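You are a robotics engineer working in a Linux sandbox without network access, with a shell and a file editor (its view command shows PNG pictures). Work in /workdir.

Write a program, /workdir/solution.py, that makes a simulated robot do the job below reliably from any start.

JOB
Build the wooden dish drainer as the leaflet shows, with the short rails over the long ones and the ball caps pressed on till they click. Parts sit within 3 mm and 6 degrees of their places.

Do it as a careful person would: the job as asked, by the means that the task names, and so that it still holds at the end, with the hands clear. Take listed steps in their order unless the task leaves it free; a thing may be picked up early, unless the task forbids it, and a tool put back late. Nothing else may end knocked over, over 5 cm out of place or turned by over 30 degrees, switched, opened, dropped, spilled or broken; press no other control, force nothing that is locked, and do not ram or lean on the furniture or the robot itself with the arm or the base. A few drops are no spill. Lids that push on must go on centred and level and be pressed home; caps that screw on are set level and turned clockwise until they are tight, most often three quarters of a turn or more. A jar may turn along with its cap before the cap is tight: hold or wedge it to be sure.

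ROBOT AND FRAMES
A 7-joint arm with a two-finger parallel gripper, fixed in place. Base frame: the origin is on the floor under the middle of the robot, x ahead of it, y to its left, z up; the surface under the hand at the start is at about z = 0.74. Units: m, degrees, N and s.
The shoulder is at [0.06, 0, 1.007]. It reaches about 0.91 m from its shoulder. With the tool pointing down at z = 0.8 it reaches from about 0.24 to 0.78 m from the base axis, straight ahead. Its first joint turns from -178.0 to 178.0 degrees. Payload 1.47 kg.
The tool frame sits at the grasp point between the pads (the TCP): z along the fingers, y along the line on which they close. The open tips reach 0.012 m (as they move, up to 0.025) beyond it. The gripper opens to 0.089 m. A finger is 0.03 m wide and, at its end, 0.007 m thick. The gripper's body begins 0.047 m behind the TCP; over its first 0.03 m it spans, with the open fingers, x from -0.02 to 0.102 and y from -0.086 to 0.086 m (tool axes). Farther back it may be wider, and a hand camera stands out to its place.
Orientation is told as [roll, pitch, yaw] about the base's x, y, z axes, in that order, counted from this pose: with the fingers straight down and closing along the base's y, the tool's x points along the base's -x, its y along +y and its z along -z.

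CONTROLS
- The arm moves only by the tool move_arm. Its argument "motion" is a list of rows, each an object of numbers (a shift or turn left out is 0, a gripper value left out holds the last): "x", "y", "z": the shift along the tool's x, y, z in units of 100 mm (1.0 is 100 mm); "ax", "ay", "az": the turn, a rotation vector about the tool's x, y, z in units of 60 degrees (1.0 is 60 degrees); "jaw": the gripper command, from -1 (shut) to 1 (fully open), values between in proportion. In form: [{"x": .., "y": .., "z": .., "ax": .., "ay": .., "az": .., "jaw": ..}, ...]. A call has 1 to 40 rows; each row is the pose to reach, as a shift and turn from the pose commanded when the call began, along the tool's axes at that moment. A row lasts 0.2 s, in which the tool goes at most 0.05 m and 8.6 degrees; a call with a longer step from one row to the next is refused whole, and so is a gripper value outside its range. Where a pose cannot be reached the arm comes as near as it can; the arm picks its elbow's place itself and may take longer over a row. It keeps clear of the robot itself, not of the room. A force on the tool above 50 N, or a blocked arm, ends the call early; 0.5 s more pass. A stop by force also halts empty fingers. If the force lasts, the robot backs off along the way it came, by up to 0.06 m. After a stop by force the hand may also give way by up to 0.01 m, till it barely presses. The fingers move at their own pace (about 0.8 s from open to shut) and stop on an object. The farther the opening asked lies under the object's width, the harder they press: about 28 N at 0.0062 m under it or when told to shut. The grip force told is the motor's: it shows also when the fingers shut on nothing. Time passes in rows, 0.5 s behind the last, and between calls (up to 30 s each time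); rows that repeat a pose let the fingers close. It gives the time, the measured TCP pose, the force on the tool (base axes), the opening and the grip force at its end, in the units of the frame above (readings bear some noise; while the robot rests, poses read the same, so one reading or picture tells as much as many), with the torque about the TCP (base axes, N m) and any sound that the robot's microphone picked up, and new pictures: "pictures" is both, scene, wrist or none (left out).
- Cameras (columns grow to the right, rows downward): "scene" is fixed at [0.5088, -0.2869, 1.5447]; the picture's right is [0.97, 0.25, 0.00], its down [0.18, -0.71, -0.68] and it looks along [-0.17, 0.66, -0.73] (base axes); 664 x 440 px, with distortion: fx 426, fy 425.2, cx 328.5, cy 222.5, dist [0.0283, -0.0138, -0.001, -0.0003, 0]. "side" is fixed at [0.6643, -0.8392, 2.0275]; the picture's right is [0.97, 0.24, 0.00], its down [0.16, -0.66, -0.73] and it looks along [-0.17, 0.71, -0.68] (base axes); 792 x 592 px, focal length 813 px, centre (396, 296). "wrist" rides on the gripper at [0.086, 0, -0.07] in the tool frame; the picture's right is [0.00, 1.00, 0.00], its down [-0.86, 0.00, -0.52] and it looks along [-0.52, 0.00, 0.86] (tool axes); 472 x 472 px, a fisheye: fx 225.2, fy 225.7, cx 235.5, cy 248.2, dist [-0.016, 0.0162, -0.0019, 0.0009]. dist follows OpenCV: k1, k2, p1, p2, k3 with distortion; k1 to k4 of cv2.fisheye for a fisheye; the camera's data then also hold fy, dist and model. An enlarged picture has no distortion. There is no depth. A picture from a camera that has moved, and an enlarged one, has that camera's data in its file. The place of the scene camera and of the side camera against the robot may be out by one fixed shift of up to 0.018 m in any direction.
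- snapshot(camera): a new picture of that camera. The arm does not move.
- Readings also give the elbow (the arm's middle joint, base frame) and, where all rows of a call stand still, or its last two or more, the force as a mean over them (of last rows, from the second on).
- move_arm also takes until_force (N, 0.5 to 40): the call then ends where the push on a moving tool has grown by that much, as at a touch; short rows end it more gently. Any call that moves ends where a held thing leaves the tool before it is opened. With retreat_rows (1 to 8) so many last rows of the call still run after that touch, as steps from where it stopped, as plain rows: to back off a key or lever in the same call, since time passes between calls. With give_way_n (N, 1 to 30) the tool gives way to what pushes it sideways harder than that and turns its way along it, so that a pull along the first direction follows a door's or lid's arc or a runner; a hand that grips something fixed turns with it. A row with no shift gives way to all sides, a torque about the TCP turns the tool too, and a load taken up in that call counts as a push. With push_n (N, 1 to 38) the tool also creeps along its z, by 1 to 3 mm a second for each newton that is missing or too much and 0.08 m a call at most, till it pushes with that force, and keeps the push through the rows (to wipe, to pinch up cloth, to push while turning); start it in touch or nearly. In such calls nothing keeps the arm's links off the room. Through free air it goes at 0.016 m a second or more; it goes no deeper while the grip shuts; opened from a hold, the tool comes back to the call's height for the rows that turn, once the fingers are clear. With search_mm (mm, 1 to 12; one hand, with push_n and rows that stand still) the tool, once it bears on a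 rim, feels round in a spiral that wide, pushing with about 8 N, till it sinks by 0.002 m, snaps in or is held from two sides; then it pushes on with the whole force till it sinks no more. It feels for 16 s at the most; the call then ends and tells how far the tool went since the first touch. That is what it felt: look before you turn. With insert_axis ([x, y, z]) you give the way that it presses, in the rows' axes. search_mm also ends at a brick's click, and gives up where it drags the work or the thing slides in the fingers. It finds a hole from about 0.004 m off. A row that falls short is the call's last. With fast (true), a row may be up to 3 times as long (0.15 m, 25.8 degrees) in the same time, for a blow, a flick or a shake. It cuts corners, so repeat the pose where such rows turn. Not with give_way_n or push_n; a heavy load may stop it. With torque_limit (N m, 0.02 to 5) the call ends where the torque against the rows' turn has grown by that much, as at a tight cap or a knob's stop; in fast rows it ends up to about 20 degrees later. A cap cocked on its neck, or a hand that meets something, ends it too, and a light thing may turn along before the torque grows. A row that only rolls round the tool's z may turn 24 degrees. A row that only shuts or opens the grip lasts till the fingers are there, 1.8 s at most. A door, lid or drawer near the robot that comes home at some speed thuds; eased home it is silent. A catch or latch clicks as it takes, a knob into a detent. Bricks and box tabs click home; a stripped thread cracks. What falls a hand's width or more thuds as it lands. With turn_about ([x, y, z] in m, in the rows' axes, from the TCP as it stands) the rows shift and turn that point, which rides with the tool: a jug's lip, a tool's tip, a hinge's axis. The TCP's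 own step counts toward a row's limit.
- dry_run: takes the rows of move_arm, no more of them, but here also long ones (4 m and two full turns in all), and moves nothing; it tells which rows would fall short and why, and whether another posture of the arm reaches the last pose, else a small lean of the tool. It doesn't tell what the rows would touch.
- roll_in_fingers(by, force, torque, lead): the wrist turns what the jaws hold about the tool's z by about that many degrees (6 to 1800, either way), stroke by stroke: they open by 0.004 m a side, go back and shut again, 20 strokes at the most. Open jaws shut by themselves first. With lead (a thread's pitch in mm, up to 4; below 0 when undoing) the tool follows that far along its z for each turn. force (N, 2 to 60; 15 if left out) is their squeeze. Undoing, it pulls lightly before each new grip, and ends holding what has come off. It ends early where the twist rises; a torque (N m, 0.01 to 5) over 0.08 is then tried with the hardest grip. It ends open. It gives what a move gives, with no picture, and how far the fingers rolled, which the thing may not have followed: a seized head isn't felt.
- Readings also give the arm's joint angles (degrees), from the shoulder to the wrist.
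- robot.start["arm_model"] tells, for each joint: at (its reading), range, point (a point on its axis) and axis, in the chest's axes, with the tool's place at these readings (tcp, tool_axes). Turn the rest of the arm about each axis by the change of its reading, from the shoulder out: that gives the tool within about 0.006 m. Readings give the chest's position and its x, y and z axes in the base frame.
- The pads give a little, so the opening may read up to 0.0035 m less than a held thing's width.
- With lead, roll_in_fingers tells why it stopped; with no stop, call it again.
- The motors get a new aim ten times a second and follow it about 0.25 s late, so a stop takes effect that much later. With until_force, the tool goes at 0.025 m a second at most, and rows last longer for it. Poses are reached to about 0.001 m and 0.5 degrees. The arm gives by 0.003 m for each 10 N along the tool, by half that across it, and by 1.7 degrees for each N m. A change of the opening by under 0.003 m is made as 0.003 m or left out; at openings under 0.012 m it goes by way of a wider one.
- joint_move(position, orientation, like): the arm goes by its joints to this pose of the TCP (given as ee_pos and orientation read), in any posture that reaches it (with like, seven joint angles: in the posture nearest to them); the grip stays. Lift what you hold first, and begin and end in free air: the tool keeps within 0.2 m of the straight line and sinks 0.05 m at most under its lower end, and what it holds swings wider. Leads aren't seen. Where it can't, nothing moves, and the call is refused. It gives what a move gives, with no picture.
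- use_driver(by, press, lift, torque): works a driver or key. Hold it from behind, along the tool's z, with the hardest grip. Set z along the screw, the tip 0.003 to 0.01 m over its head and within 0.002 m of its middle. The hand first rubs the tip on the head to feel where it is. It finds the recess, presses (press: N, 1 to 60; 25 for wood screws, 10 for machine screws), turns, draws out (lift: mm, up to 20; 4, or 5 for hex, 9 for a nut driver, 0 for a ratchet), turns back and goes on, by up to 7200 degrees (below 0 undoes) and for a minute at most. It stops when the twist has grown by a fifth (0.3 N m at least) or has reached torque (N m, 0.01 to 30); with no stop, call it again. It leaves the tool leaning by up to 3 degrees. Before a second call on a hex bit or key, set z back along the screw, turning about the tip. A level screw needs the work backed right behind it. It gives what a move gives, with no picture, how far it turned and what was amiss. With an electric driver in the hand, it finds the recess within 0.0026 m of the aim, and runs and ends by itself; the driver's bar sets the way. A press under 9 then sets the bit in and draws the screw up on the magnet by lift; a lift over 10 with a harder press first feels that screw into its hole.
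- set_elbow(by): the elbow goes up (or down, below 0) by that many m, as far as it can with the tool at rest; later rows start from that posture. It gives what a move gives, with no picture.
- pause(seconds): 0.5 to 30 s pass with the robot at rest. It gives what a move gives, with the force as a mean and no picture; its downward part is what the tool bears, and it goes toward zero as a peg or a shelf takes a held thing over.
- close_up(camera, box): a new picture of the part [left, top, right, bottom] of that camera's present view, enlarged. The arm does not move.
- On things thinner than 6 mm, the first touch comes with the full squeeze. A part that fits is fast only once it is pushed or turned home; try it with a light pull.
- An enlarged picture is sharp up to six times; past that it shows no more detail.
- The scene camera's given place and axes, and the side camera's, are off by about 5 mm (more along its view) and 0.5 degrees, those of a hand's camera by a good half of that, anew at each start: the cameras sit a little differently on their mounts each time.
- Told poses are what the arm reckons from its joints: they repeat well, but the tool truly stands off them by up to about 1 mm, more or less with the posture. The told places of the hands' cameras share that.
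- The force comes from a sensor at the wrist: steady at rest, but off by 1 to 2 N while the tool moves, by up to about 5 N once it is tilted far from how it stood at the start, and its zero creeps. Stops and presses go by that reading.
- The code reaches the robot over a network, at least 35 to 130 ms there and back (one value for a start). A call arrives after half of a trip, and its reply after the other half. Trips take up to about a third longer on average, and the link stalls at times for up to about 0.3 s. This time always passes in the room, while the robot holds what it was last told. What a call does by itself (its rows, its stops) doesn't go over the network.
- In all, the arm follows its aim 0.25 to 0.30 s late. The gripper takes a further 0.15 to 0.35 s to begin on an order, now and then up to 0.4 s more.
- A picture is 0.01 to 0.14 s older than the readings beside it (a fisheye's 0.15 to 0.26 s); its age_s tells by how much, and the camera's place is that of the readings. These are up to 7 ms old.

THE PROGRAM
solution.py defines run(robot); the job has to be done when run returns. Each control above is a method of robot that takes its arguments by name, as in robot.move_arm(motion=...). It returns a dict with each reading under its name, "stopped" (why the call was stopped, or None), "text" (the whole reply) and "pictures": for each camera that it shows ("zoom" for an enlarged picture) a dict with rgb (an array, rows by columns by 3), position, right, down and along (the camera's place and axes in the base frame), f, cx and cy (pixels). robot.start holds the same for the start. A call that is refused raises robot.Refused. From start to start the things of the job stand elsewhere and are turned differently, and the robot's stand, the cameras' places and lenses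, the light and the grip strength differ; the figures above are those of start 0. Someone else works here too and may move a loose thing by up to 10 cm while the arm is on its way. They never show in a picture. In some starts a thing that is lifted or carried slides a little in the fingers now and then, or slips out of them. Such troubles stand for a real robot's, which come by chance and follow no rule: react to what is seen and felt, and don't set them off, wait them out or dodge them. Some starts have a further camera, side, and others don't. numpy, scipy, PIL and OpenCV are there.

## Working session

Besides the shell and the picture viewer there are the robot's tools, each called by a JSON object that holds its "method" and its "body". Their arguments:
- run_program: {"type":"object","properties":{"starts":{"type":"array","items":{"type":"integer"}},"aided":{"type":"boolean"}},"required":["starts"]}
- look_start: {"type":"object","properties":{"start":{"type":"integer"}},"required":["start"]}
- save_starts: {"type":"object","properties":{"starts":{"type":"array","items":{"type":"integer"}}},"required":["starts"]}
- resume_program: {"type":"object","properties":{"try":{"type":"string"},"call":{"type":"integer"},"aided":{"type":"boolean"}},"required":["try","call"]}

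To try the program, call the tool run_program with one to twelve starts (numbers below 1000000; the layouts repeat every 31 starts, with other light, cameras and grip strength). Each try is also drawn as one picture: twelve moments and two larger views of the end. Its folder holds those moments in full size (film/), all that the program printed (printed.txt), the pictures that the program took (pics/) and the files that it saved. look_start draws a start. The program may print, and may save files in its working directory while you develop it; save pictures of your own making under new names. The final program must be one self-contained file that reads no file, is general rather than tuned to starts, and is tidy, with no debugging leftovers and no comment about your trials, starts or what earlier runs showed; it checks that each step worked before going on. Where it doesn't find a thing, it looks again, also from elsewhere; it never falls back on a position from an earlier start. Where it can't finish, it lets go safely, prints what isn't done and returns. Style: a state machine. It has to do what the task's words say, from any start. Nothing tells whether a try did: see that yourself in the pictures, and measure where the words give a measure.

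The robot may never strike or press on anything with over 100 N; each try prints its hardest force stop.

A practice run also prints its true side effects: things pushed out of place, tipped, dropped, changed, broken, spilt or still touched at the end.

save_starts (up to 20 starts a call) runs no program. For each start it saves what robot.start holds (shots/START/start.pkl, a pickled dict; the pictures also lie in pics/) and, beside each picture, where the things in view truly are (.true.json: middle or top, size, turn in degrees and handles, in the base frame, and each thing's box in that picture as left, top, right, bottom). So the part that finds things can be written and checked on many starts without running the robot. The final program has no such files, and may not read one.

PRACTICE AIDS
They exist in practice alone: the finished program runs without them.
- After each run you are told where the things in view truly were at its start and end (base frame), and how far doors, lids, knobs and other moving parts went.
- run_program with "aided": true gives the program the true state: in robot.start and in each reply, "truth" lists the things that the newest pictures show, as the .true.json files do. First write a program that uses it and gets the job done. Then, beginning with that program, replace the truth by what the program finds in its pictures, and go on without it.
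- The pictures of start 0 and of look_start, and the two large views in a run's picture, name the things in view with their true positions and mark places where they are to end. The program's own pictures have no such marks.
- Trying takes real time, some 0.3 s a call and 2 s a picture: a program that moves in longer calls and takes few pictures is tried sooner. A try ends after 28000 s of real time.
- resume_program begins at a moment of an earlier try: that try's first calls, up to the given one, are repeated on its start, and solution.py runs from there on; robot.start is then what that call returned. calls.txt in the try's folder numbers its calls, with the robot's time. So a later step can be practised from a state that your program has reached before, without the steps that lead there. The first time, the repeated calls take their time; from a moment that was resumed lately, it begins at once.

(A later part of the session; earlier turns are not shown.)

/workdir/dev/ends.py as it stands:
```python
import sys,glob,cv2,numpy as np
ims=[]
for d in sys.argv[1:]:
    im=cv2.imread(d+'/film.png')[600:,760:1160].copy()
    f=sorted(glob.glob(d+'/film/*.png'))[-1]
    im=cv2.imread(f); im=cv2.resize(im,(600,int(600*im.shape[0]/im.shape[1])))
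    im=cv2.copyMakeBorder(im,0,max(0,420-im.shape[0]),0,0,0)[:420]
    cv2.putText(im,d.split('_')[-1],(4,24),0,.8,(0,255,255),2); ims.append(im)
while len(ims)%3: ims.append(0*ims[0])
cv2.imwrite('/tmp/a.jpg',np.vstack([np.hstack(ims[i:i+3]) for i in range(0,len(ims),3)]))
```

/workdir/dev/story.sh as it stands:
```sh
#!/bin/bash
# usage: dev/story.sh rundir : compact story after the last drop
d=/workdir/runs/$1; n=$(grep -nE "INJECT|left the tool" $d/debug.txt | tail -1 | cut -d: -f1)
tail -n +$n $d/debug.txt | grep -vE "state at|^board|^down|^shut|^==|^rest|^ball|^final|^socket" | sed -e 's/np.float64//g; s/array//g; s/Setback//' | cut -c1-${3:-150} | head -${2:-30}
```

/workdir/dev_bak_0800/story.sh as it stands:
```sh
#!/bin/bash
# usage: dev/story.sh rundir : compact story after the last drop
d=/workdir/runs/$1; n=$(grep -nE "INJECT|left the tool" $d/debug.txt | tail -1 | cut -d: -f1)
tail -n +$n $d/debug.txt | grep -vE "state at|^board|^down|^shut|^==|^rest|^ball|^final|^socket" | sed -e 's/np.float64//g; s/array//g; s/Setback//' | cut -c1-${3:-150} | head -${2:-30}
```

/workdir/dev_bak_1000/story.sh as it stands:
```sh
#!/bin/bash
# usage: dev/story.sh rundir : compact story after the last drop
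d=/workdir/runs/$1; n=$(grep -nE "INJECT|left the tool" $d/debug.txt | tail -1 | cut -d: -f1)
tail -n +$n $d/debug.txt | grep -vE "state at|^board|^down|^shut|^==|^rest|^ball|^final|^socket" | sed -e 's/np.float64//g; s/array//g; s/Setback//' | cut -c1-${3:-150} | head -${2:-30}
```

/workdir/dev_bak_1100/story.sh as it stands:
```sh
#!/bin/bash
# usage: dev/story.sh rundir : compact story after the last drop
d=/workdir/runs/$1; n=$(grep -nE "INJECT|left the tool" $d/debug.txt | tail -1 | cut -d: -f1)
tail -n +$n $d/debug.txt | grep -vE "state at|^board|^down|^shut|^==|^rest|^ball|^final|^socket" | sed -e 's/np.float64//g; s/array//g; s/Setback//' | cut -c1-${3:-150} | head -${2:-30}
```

{"method": "run_program", "body": {"starts": [136,138,140,143,150,153], "aided": true}}

```text
start 136: the program ran to its end; ended at 2297 s after 1121 calls; force stops 0; side effects: none; picture: runs/050_start136/film.png
truly, at the start (base frame, m): drilled drainer board middle [0.443, 0.459, 0.752], turned -39.0 degrees; plate peg middle [0.569, 0.223, 0.807], turned -45.0 degrees; plate peg middle [0.619, 0.173, 0.807], turned -45.0 degrees; plate peg middle [0.668, 0.124, 0.807], turned -45.0 degrees; plate peg middle [0.612, 0.265, 0.807], turned -45.0 degrees; plate peg middle [0.661, 0.216, 0.807], turned -45.0 degrees; plate peg middle [0.711, 0.166, 0.807], turned -45.0 degrees; corner post middle [0.656, 0.334, 0.8], turned -45.0 degrees; corner post middle [0.697, 0.293, 0.8], turned -45.0 degrees; corner post middle [0.738, 0.252, 0.8], turned -45.0 degrees; corner post middle [0.779, 0.211, 0.8], turned -45.0 degrees; long rail middle [0.102, 0.681, 0.767], turned 49.0 degrees; short rail middle [0.144, 0.645, 0.767], turned 49.0 degrees; long rail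 middle [0.187, 0.608, 0.767], turned 49.0 degrees; short rail middle [0.229, 0.571, 0.767], turned 49.0 degrees; cutlery pot middle [0.566, 0.083, 0.807], turned 67.0 degrees
truly, at the end (base frame, m): drilled drainer board middle [0.443, 0.459, 0.752], turned -39.0 degrees; plate peg middle [0.433, 0.518, 0.801], turned 45.0 degrees; plate peg middle [0.349, 0.483, 0.801], turned 6.0 degrees; plate peg middle [0.418, 0.428, 0.801], turned -68.0 degrees; plate peg middle [0.399, 0.545, 0.801], turned 75.0 degrees; plate peg middle [0.468, 0.49, 0.801], turned -69.0 degrees; plate peg middle [0.384, 0.456, 0.801], turned 51.0 degrees; corner post middle [0.404, 0.622, 0.794], turned 55.0 degrees; corner post middle [0.609, 0.457, 0.795], turned 20.0 degrees; corner post middle [0.276, 0.462, 0.794], turned 20.0 degrees; corner post middle [0.482, 0.298, 0.795], turned -57.0 degrees; long rail middle [0.379, 0.38, 0.815], turned 141.0 degrees; short rail middle [0.544, 0.377, 0.825], turned 51.0 degrees; long rail middle [0.507, 0.539, 0.815], turned -39.0 degrees; short rail middle [0.34, 0.542, 0.825], turned 51.0 degrees; cutlery pot middle [0.5, 0.414, 0.801], turned 15.0 degrees
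The dish drainer is built.

start 138: the program ran to its end; ended at 2557 s after 993 calls; force stops 0; side effects: none; picture: runs/050_start138/film.png
truly, at the start (base frame, m): drilled drainer board middle [0.366, -0.308, 0.752], turned -130.0 degrees; plate peg middle [0.152, -0.428, 0.807], turned -135.0 degrees; plate peg middle [0.103, -0.477, 0.807], turned -135.0 degrees; plate peg middle [0.053, -0.527, 0.807], turned -135.0 degrees; plate peg middle [0.194, -0.47, 0.807], turned -135.0 degrees; plate peg middle [0.145, -0.52, 0.807], turned -135.0 degrees; plate peg middle [0.095, -0.569, 0.807], turned -135.0 degrees; corner post middle [0.263, -0.515, 0.8], turned -135.0 degrees; corner post middle [0.222, -0.556, 0.8], turned -135.0 degrees; corner post middle [0.181, -0.597, 0.8], turned -135.0 degrees; corner post middle [0.14, -0.638, 0.8], turned -135.0 degrees; long rail middle [0.641, 0.026, 0.767], turned -47.0 degrees; short rail middle [0.6, -0.012, 0.767], turned -47.0 degrees; long rail middle [0.559, -0.05, 0.767], turned -47.0 degrees; short rail middle [0.518, -0.089, 0.767], turned -47.0 degrees; cutlery pot middle [-0.004, -0.456, 0.807], turned -135.0 degrees
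truly, at the end (base frame, m): drilled drainer board middle [0.366, -0.308, 0.752], turned -130.0 degrees; plate peg middle [0.425, -0.3, 0.801], turned -105.0 degrees; plate peg middle [0.391, -0.215, 0.801], turned -6.0 degrees; plate peg middle [0.335, -0.283, 0.801], turned -44.0 degrees; plate peg middle [0.453, -0.266, 0.801], turned -99.0 degrees; plate peg middle [0.397, -0.334, 0.801], turned -159.0 degrees; plate peg middle [0.363, -0.249, 0.801], turned -40.0 degrees; corner post middle [0.529, -0.271, 0.794], turned 170.0 degrees; corner post middle [0.361, -0.475, 0.794], turned -115.0 degrees; corner post middle [0.372, -0.142, 0.794], turned 6.0 degrees; corner post middle [0.203, -0.345, 0.794], turned -115.0 degrees; long rail middle [0.287, -0.244, 0.815], turned -130.0 degrees; short rail middle [0.282, -0.41, 0.825], turned -40.0 degrees; long rail middle [0.445, -0.373, 0.815], turned -130.0 degrees; short rail middle [0.45, -0.207, 0.825], turned -39.0 degrees; cutlery pot middle [-0.004, -0.456, 0.807], turned -135.0 degrees
Not done: 4 x ball cap, 1 x cutlery pot still to be fitted (a ball cap lies where the hand cannot get at it).

start 140: the program ran to its end; ended at 2666 s after 1265 calls; force stops 1, the hardest at 50 N; side effects: none; picture: runs/050_start140/film.png
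truly, at the start (base frame, m): drilled drainer board middle [0.488, 0.05, 0.752], turned -92.0 degrees; plate peg middle [0.41, -0.195, 0.807], turned -90.0 degrees; plate peg middle [0.41, -0.265, 0.807], turned -90.0 degrees; plate peg middle [0.41, -0.335, 0.807], turned -90.0 degrees; plate peg middle [0.47, -0.195, 0.807], turned -90.0 degrees; plate peg middle [0.47, -0.265, 0.807], turned -90.0 degrees; plate peg middle [0.47, -0.335, 0.807], turned -90.0 degrees; corner post middle [0.55, -0.178, 0.8], turned -90.0 degrees; corner post middle [0.55, -0.236, 0.8], turned -90.0 degrees; corner post middle [0.55, -0.294, 0.8], turned -90.0 degrees; corner post middle [0.55, -0.352, 0.8], turned -90.0 degrees; long rail middle [0.465, 0.49, 0.767], turned 2.0 degrees; short rail middle [0.467, 0.434, 0.767], turned 2.0 degrees; long rail middle [0.468, 0.378, 0.767], turned 2.0 degrees; short rail middle [0.47, 0.322, 0.767], turned 2.0 degrees; cutlery pot middle [0.347, -0.276, 0.807], turned 13.0 degrees
truly, at the end (base frame, m): drilled drainer board middle [0.488, 0.05, 0.752], turned -92.0 degrees; plate peg middle [0.529, 0.093, 0.801], turned 1.0 degrees; plate peg middle [0.45, 0.139, 0.801], turned -92.0 degrees; plate peg middle [0.448, 0.051, 0.801], turned 159.0 degrees; plate peg middle [0.531, 0.137, 0.801], turned 119.0 degrees; plate peg middle [0.528, 0.049, 0.801], turned -2.0 degrees; plate peg middle [0.449, 0.095, 0.801], turned 112.0 degrees; corner post middle [0.594, 0.179, 0.794], turned 114.0 degrees; corner post middle [0.586, -0.085, 0.794], turned -17.0 degrees; corner post middle [0.39, 0.185, 0.794], turned 88.0 degrees; corner post middle [0.382, -0.079, 0.794], turned 126.0 degrees; long rail middle [0.386, 0.053, 0.815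], turned 88.0 degrees; short rail middle [0.484, -0.082, 0.825], turned -2.0 degrees; long rail middle [0.591, 0.047, 0.815], turned -92.0 degrees; short rail middle [0.492, 0.182, 0.825], turned -2.0 degrees; cutlery pot middle [0.485, -0.021, 0.801], turned -34.0 degrees
The dish drainer is built.

start 143: the program ran to its end; ended at 2669 s after 1014 calls; force stops 0; side effects: none; picture: runs/050_start143/film.png
truly, at the start (base frame, m): drilled drainer board middle [0.519, 0.017, 0.752], turned -86.0 degrees; plate peg middle [0.46, -0.245, 0.807], turned -90.0 degrees; plate peg middle [0.46, -0.315, 0.807], turned -90.0 degrees; plate peg middle [0.46, -0.385, 0.807], turned -90.0 degrees; plate peg middle [0.52, -0.245, 0.807], turned -90.0 degrees; plate peg middle [0.52, -0.315, 0.807], turned -90.0 degrees; plate peg middle [0.52, -0.385, 0.807], turned -90.0 degrees; corner post middle [0.6, -0.228, 0.8], turned -90.0 degrees; corner post middle [0.6, -0.286, 0.8], turned -90.0 degrees; corner post middle [0.6, -0.344, 0.8], turned -90.0 degrees; corner post middle [0.6, -0.402, 0.8], turned -90.0 degrees; long rail middle [0.479, 0.409, 0.767], turned 5.0 degrees; short rail middle [0.484, 0.353, 0.767], turned 5.0 degrees; long rail middle [0.489, 0.297, 0.767], turned 5.0 degrees; short rail middle [0.494, 0.241, 0.767], turned 5.0 degrees; cutlery pot middle [0.37, -0.375, 0.807], turned -90.0 degrees
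truly, at the end (base frame, m): drilled drainer board middle [0.519, 0.017, 0.752], turned -86.0 degrees; plate peg middle [0.556, 0.064, 0.801], turned 4.0 degrees; plate peg middle [0.473, 0.102, 0.801], turned -7.0 degrees; plate peg middle [0.479, 0.014, 0.801], turned -134.0 degrees; plate peg middle [0.552, 0.108, 0.801], turned 25.0 degrees; plate peg middle [0.558, 0.02, 0.801], turned -116.0 degrees; plate peg middle [0.476, 0.058, 0.801], turned 85.0 degrees; corner post middle [0.612, 0.156, 0.794], turned 15.0 degrees; corner post middle [0.63, -0.107, 0.794], turned -26.0 degrees; corner post middle [0.408, 0.142, 0.794], turned 15.0 degrees; corner post middle [0.427, -0.122, 0.794], turned -70.0 degrees; long rail middle [0.418, 0.01, 0.815], turned -86.0 degrees; short rail middle [0.528, -0.115, 0.825], turned 4.0 degrees; long rail middle [0.621, 0.025, 0.815], turned -86.0 degrees; short rail middle [0.51, 0.149, 0.825], turned 4.0 degrees; cutlery pot middle [0.37, -0.375, 0.807], turned -90.0 degrees
Not done: 2 x ball cap, 1 x cutlery pot still to be fitted (a ball cap lies where the hand cannot get at it).

start 150: the program ran to its end; ended at 1452 s after 601 calls; force stops 0; side effects: none; picture: runs/050_start150/film.png
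truly, at the start (base frame, m): drilled drainer board middle [0.482, -0.079, 0.752], turned -90.0 degrees; plate peg middle [0.41, -0.295, 0.807], turned -90.0 degrees; plate peg middle [0.41, -0.365, 0.807], turned -90.0 degrees; plate peg middle [0.41, -0.435, 0.807], turned -90.0 degrees; plate peg middle [0.47, -0.295, 0.807], turned -90.0 degrees; plate peg middle [0.47, -0.365, 0.807], turned -90.0 degrees; plate peg middle [0.47, -0.435, 0.807], turned -90.0 degrees; corner post middle [0.55, -0.278, 0.8], turned -90.0 degrees; corner post middle [0.55, -0.336, 0.8], turned -90.0 degrees; corner post middle [0.55, -0.394, 0.8], turned -90.0 degrees; corner post middle [0.55, -0.452, 0.8], turned -90.0 degrees; long rail middle [0.442, 0.387, 0.767], turned 2.0 degrees; short rail middle [0.444, 0.331, 0.767], turned 2.0 degrees; long rail middle [0.446, 0.275, 0.767], turned 2.0 degrees; short rail middle [0.448, 0.219, 0.767], turned 2.0 degrees; cutlery pot middle [0.352, -0.401, 0.807], turned -169.0 degrees
truly, at the end (base frame, m): drilled drainer board middle [0.482, -0.079, 0.752], turned -90.0 degrees; plate peg middle [0.41, -0.295, 0.807], turned -90.0 degrees; plate peg middle [0.41, -0.365, 0.807], turned -90.0 degrees; plate peg middle [0.41, -0.435, 0.807], turned -90.0 degrees; plate peg middle [0.445, -0.235, 0.746], turned -90.0 degrees; plate peg middle [0.47, -0.365, 0.807], turned -90.0 degrees; plate peg middle [0.466, -0.439, 0.807], turned -90.0 degrees; corner post middle [0.55, -0.278, 0.8], turned -90.0 degrees; corner post middle [0.55, -0.336, 0.8], turned -90.0 degrees; corner post middle [0.55, -0.394, 0.8], turned -90.0 degrees; corner post middle [0.55, -0.452, 0.8], turned -90.0 degrees; long rail middle [0.442, 0.387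, 0.767], turned 2.0 degrees; short rail middle [0.444, 0.331, 0.767], turned 2.0 degrees; long rail middle [0.446, 0.275, 0.767], turned 2.0 degrees; short rail middle [0.448, 0.219, 0.767], turned 2.0 degrees; cutlery pot middle [0.352, -0.401, 0.807], turned -169.0 degrees
Not done: 6 x peg, 4 x post, 2 x long rail, 2 x short rail, 4 x ball cap, 1 x cutlery pot still to be fitted (a peg is not where it was).

start 153: the program ran to its end; ended at 2147 s after 834 calls; force stops 0; side effects: none; picture: runs/050_start153/film.png
truly, at the start (base frame, m): drilled drainer board middle [0.528, 0.009, 0.752], turned -88.0 degrees; plate peg middle [0.46, -0.245, 0.807], turned -90.0 degrees; plate peg middle [0.46, -0.315, 0.807], turned -90.0 degrees; plate peg middle [0.46, -0.385, 0.807], turned -90.0 degrees; plate peg middle [0.52, -0.245, 0.807], turned -90.0 degrees; plate peg middle [0.52, -0.315, 0.807], turned -90.0 degrees; plate peg middle [0.52, -0.385, 0.807], turned -90.0 degrees; corner post middle [0.6, -0.228, 0.8], turned -90.0 degrees; corner post middle [0.6, -0.286, 0.8], turned -90.0 degrees; corner post middle [0.6, -0.344, 0.8], turned -90.0 degrees; corner post middle [0.6, -0.402, 0.8], turned -90.0 degrees; long rail middle [0.457, 0.425, 0.767], turned -1.0 degrees; short rail middle [0.456, 0.369, 0.767], turned -1.0 degrees; long rail middle [0.456, 0.313, 0.767], turned -1.0 degrees; short rail middle [0.455, 0.257, 0.767], turned -1.0 degrees; cutlery pot middle [0.37, -0.375, 0.807], turned -90.0 degrees
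truly, at the end (base frame, m): drilled drainer board middle [0.527, 0.009, 0.752], turned -88.0 degrees; plate peg middle [0.565, 0.054, 0.801], turned 2.0 degrees; plate peg middle [0.484, 0.095, 0.801], turned 74.0 degrees; plate peg middle [0.488, 0.007, 0.801], turned -151.0 degrees; plate peg middle [0.564, 0.098, 0.801], turned -41.0 degrees; plate peg middle [0.567, 0.01, 0.801], turned -179.0 degrees; plate peg middle [0.486, 0.051, 0.801], turned 2.0 degrees; corner post middle [0.624, 0.144, 0.794], turned 35.0 degrees; corner post middle [0.635, -0.119, 0.794], turned -72.0 degrees; corner post middle [0.42, 0.136, 0.794], turned -6.0 degrees; corner post middle [0.431, -0.128, 0.794], turned -72.0 degrees; long rail middle [0.425, 0.005, 0.815], turned 92.0 degrees; short rail middle [0.534, -0.124, 0.825], turned 2.0 degrees; long rail middle [0.629, 0.013, 0.815], turned -87.0 degrees; short rail middle [0.522, 0.14, 0.825], turned 2.0 degrees; cutlery pot middle [0.37, -0.375, 0.807], turned -90.0 degrees
Not done: 4 x ball cap, 1 x cutlery pot still to be fitted (a ball cap lies where the hand cannot get at it).
```

```bash
cd /workdir; for d in runs/050*; do echo $d inj $(grep -c INJECT $d/debug.txt) nat $(grep -c "left the tool" $d/debug.txt) caps $(grep -c "INJECT ball" $d/debug.txt); done; for s in 138 143 153; do echo "#### $s"; dev/story.sh 050_start$s 14 200; done; python3 dev/ends.py runs/050_start138 runs/050_start143 runs/050_start153 runs/050_start150
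```

```text
runs/050_start136 inj 8 nat 0 caps 2
runs/050_start138 inj 9 nat 0 caps 1
runs/050_start140 inj 11 nat 0 caps 4
runs/050_start143 inj 7 nat 2 caps 2
runs/050_start150 inj 1 nat 0 caps 0
runs/050_start153 inj 5 nat 2 caps 1
#### 138
INJECT ball cap 14 14 29 call 674
SETBACK ('injected drop') 
hunt [ 0.3893 -0.2466  0.772 ] [((-0.04), 'Cap', ([ 0.355, -0.233,  0.777]))]
measure Cap [(0.53, (0.54)), (0.53, (0.57)), (0.52, (0.49)), (0.52, (0.51))]
study ball cap [ 0.353  -0.2313  0.7631] [ 0.12 -0.09  0.23 -1.13 -0.23  0.  ] 187 0.5667
   pic 57 tilt 3.9 
SETBACK ('a ball cap lies where the hand cannot get at it') 
measure Cap [(0.66, (0.62)), (0.65, (0.52)), (0.65, (0.52)), (0.65, (0.5))]
study ball cap [ 0.3532 -0.2319  0.7633] [ 0.01 -0.03  0.61 -0.32 -6.97  0.  ] 240 0.6218
   pic 58 tilt 0.8 
SETBACK ('a ball cap lies where the hand cannot get at it') 
measure Cap [(0.7, (0.49)), (0.69, (0.61)), (0.69, (0.6)), (0.68, (0.64))]
study ball cap [ 0.3538 -0.2316  0.7632] [ 0.14 -0.09 -0.4   2.35 -4.15  0.  ] 225 0.6114
   pic 59 tilt 2.8 
#### 143
INJECT ball cap 16 22 26 call 734
SETBACK ('injected drop') 
hunt [0.3926 0.1356 0.772 ] []
SETBACK ('a ball cap cannot be found') 
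hunt [0.3926 0.1356 0.772 ] [((-0.04), 'Cap', ([0.431, 0.129, 0.777]))]
found board 0.2464 0.2374 [0.5207 0.018  0.764 ] -85.8741
measure Cap [(0.65, (0.6)), (0.65, (0.61)), (0.6, (0.61)), (0.58, (0.61))]
study ball cap [0.4316 0.1275 0.7872] [ 0.09  0.11  0.05 -0.3  -0.11  0.  ] 364 0.6067
   pic 67 tilt 158.3 
SETBACK ('a ball cap lies where the hand cannot get at it') 
measure Cap [(0.67, (0.62)), (0.61, (0.61)), (0.61, (0.6)), (0.58, (0.6))]
study ball cap [0.4318 0.1275 0.787 ] [-0.09  0.15  0.   -0.89 -0.58  0.  ] 389 0.6155
   pic 68 tilt 158.0 
SETBACK ('a ball cap lies where the hand cannot get at it') 
#### 153
INJECT ball cap 14 18 23 call 543
SETBACK ('injected drop') 
hunt [0.6046 0.1413 0.772 ] [((-0.07), 'Cap', ([0.565, 0.08 , 0.777]))]
measure Cap [(0.67, (0.55)), (0.65, (0.54)), (0.64, (0.56)), (0.64, (0.54))]
study ball cap [0.5659 0.0801 0.7632] [-0.17  0.05  1.04 -0.34 -8.58  0.  ] 188 0.5497
   pic 49 tilt 2.0 
SETBACK ('a ball cap lies where the hand cannot get at it') 
measure Cap [(0.71, (0.63)), (0.7, (0.58)), (0.69, (0.6)), (0.68, (0.58))]
study ball cap [0.5653 0.0798 0.7633] [-0.17 -0.08  0.82  0.36 -6.35  0.  ] 223 0.6264
   pic 50 tilt 2.6 
SETBACK ('a ball cap lies where the hand cannot get at it') 
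measure Cap [(0.69, (0.54)), (0.68, (0.46)), (0.68, (0.45)), (0.68, (0.58))]
study ball cap [0.5624 0.0822 0.7632] [-0.03 -0.16 -0.09  2.76 -3.19  0.  ] 197 0.5777
   pic 51 tilt 19.9 
```

View /tmp/a.jpg

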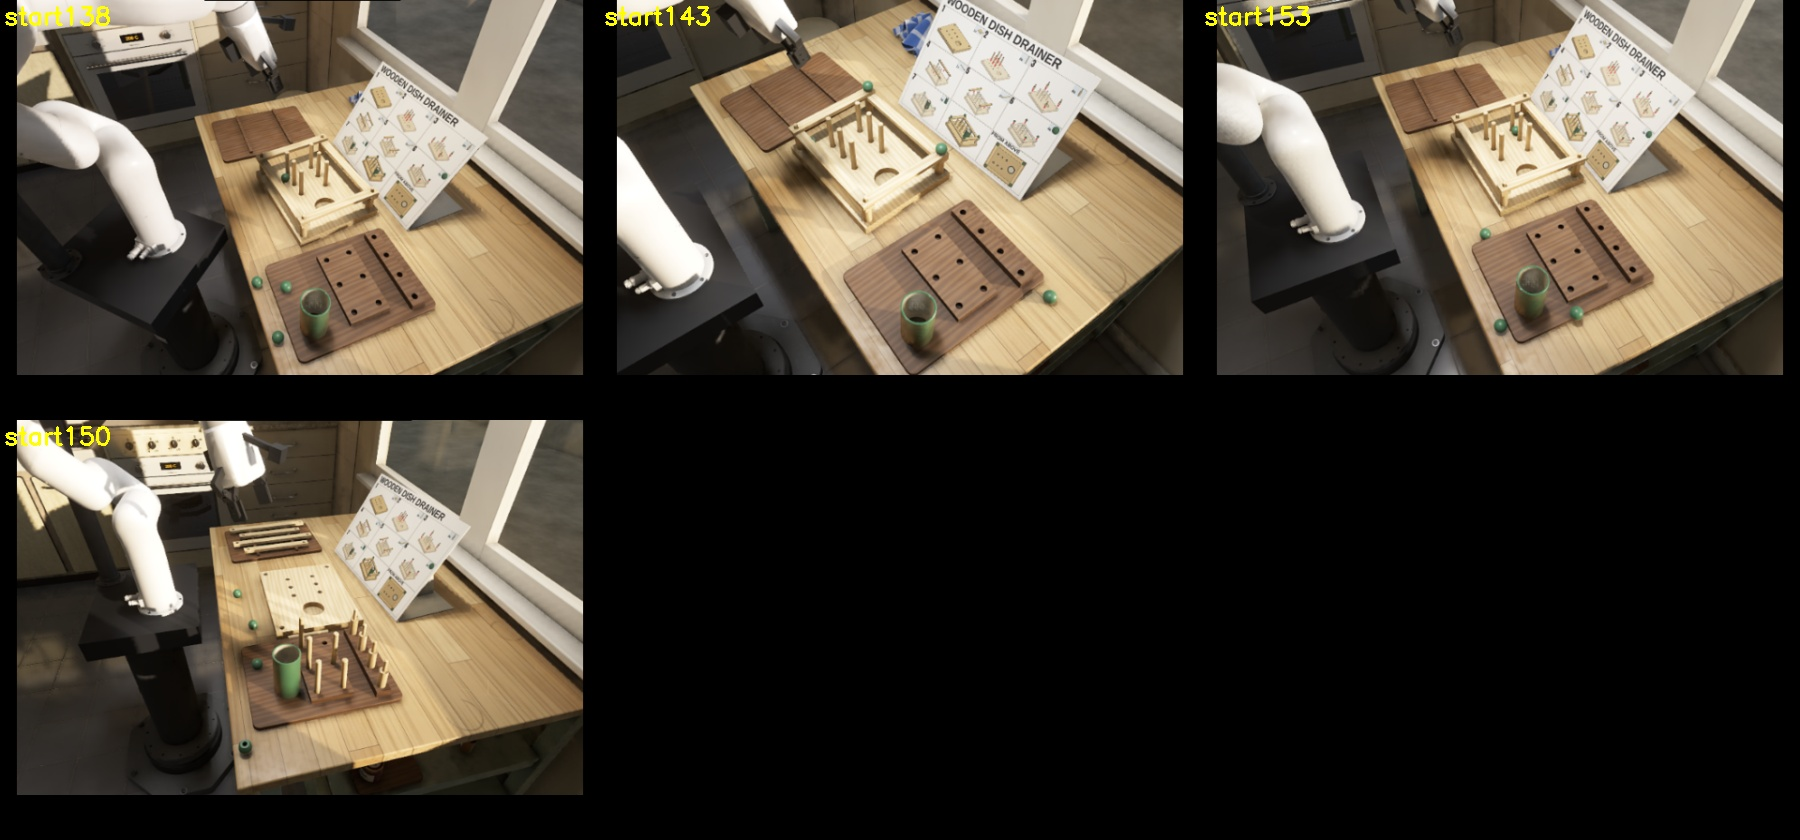

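```bash
cd /workdir; dev/story.sh 050_start150 40 220; grep -n -B12 -A6 "50 N\|above" runs/050_start140/debug.txt | grep -v "state at" | cut -c1-220 | head -40; grep -n "!!" runs/050_start140/debug.txt | grep -v "snap$\|thud$" | cut -c1-250
```

```text
INJECT peg 0 4 15 call 28
SETBACK ('injected drop') 
hunt [ 0.5191 -0.1604  0.772 ] [((0.52), 'Rod', ([ 0.558, -0.164,  0.776])), ((0.52), 'Rod', ([ 0.558, -0.164,  0.776])), ((0.51), 'Rod', ([ 0.559, -0.159,  0.776])), ((0.5), 'Rod', ([ 0.558, -0.166,  0.776]))]
measure Rod [(0.34, (0.35)), (0.33, (0.31)), (0.33, (0.35)), (0.32, (0.28))]
study peg [ 0.5583 -0.1255  0.768 ] [ 0.08  0.19  1.48  0.61 -0.07  0.  ] 192 0.3459
   pic 2 tilt 90.0 TRUE-est [-110.2  -54.6  -22. ] tilt 90 yaw -90.0
shift 88.5221 [-25.11   0.54   0.79  13.89   5.58 111.87] 0.03
approach peg [ 0.5546 -0.1267  0.768 ] [-0.6  -1.27  0.    0.    0.    3.24] 31 0.1685
   pic 3 tilt 90.0 TRUE-est [-109.6  -53.3  -22. ] tilt 90 yaw -90.0
SETBACK ('a peg is not where it was') 
measure Rod [(0.34, (0.24)), (0.34, (0.24)), (0.33, (0.25)), (0.33, (0.25))]
study peg [ 0.52   -0.2256  0.7666] [ 0.29  0.13 -0.49  0.08 -0.18  0.  ] 145 0.2425
   pic 4 tilt 68.9 TRUE-est [-79.7 -60.5 -40.4] tilt 90 yaw -90.0
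SETBACK ('a peg is not where it was') 
hunt [ 0.5552 -0.1804  0.772 ] [((0.48), 'Rod', ([ 0.557, -0.181,  0.772])), ((0.47), 'Rod', ([ 0.557, -0.182,  0.772])), ((0.46), 'Rod', ([ 0.511, -0.079,  0.791])), ((0.45), 'Rod', ([ 0.558, -0.183,  0.777]))]
measure Rod [(0.38, (0.23)), (0.36, (0.24)), (0.35, (0.24)), (0.34, (0.2))]
study peg [ 0.4961 -0.0119  0.7706] [ 0.91  0.82 -1.33 -0.29  0.08  0.  ] 130 0.2326
   pic 5 tilt 91.3 TRUE-est [ -46.5 -168.3  -23.3] tilt 90 yaw -90.0
SETBACK ('a peg is not where it was') 
hunt [ 0.5552 -0.1804  0.772 ] [((0.5), 'Rod', ([ 0.519, -0.14 ,  0.771])), ((0.48), 'Rod', ([ 0.519, -0.14 ,  0.771])), ((0.47), 'Rod', ([ 0.503, -0.067,  0.77 ])), ((0.46), 'Rod', ([ 0.519, -0.159,  0.771]))]
measure Rod [(0.32, (0.3)), (0.31, (0.26)), (0.3, (0.23)), (0.3, (0.29))]
study peg [ 0.517  -0.1822  0.7707] [-0.33 -0.47 -0.07 -0.44  2.39  0.  ] 177 0.3031
   pic 6 tilt 91.5 TRUE-est [ -74.2 -107.7  -23.3] tilt 90 yaw -90.0
shift 12.681 [-13.11   0.47   0.79 -60.37 -11.49 -79.23] 0.03
approach peg [ 0.5219 -0.0735  0.7679] [ 1.63 -1.23  0.    0.    0.    1.25] 52 0.2826
   pic 7 tilt 88.5 TRUE-est [ -75.8 -106.5  -23.3] tilt 90 yaw -90.0
SETBACK ('a peg is not where it was') 
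measure Rod [(0.33, (0.24)), (0.32, (0.29)), (0.32, (0.23)), (0.31, (0.23))]
study peg [ 0.5161 -0.2297  0.77  ] [ 1.06 -0.09  0.2  -0.93  0.41  0.  ] 148 0.2913
   pic 8 tilt 91.8 TRUE-est [-74.9 -60.2 -22.2] tilt 90 yaw -90.0
SETBACK ('a peg is not where it was') 
hunt [ 0.5192 -0.1273  0.772 ] [((0.5), 'Rod', ([ 0.492, -0.069,  0.775])), ((0.47), 'Rod', ([ 0.486, -0.074,  0.78 ])), ((0.46), 'Rod', ([ 0.521, -0.178,  0.772])), ((0.46), 'Rod', ([ 0.52 , -0.146,  0.771]))]
measure Rod [(0.33, (0.29)), (0.33, (0.28)), (0.33, (0.31)), (0.33, (0.33))]
study peg [ 0.5172 -0.2285  0.7653] [ 1.72  0.17 -1.54 -1.07 -1.04  0.  ] 183 0.328
   pic 9 tilt 88.8 TRUE-est [-75.4 -61.4 -20.5] tilt 90 yaw -90.0
PUSH True [ 0.5204 -0.1736  0.7665] [-16.46 -25.08   0.  ] [ -20.48    0.5     0.8     1.54    2.35 -133.98]
   pushed None [ 0.19 -0.06 -8.3 ] [1.58 1.01 3.03]
measure Rod [(0.33, (0.21)), (0.33, (0.27)), (0.32, (0.2)), (0.31, (0.3))]
study peg [ 0.5311 -0.2321  0.7726] [-0.22 -0.08 -0.05 -0.38  1.13  0.  ] 161 0.2998
   pic 10 tilt 90.7 TRUE-est [-87.7 -57.9 -25.9] tilt 90 yaw -90.0
422-== hunt post 952.9 [-12.1  15.5 -19.2 108.5   5.8  56.7  -7.4]
423-board [1.31 0.12 0.  ] -0.1837 83 0.6434
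424-hunt [ 0.5216 -0.2641  0.772 ] [(np.float64(0.69), 'Rod', array([ 0.5  , -0.295,  0.762])), (np.float64(0.66), 'Rod', array([ 0.5  , -0.294,  0.76 ])), (np.float64(0.62), 'Rod', array([ 0.498, -0.295,  0.761])), (np.
425-== study post 965.3 [ 23.6  19.9 -30.6 106.   -9.3  70.1 129.2]
426-measure Rod [(0.52, np.float64(0.64)), (0.51, np.float64(0.64)), (0.43, np.float64(0.34)), (0.41, np.float64(0.63))]
427-study post [ 0.4984 -0.3408  0.7619] [-0.99  1.12  0.12  0.87  1.64  0.  ] 391 0.6368
428-   pic 45 tilt 89.9 TRUE-est [-0.2 -1.7  0. ] tilt 90 yaw 179.0
429-== choose post 989.4 [-24.4  14.8  -3.5 112.5  -7.7  52.1 -91.8]
431-== approach post 989.4 [-24.4  14.8  -3.5 112.5  -7.7  52.1 -91.8]
432-== push post 989.4 [-24.4  14.8  -3.5 112.5  -7.7  52.1 -91.8]
433-PUSH True [ 0.4992 -0.2943  0.762 ] [ -1.25 -69.99   0.  ] [ -33.83    0.53    0.8     0.14    2.2  -138.2 ]
434:   !! call 481 move_arm stopped in row 23: the force on the tool passed its limit at 50 N (the readings are from after the stop); the commanded pose is now the measured one None
435:   pushed stopped in row 23: the force on the tool passed its limit at 50 N (the readings are from after the stop); the commanded pose is now the measured one [-0.93  6.43 -0.71] [-0.25  0.63  1.2 ]
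436-== study post 1023.2 [-10.5  34.6 -33.7 101.   22.9  53.6 118.1]
437-measure Rod [(0.51, np.float64(0.78)), (0.47, np.float64(0.78)), (0.47, np.float64(0.78)), (0.45, np.float64(0.78))]
438-study post [ 0.4975 -0.373   0.7619] [-0.56  0.08  0.58 -0.36 -2.4   0.  ] 394 0.7817
439-   pic 46 tilt 89.9 TRUE-est [-0.4 -1.5 -0. ] tilt 90 yaw 178.0
440-== choose post 1035.6 [-20.4  11.4 -13.9 118.2  11.   44.2 137.6]
434:   !! call 481 move_arm stopped in row 23: the force on the tool passed its limit at 50 N (the readings are from after the stop); the commanded pose is now the measured one None
```

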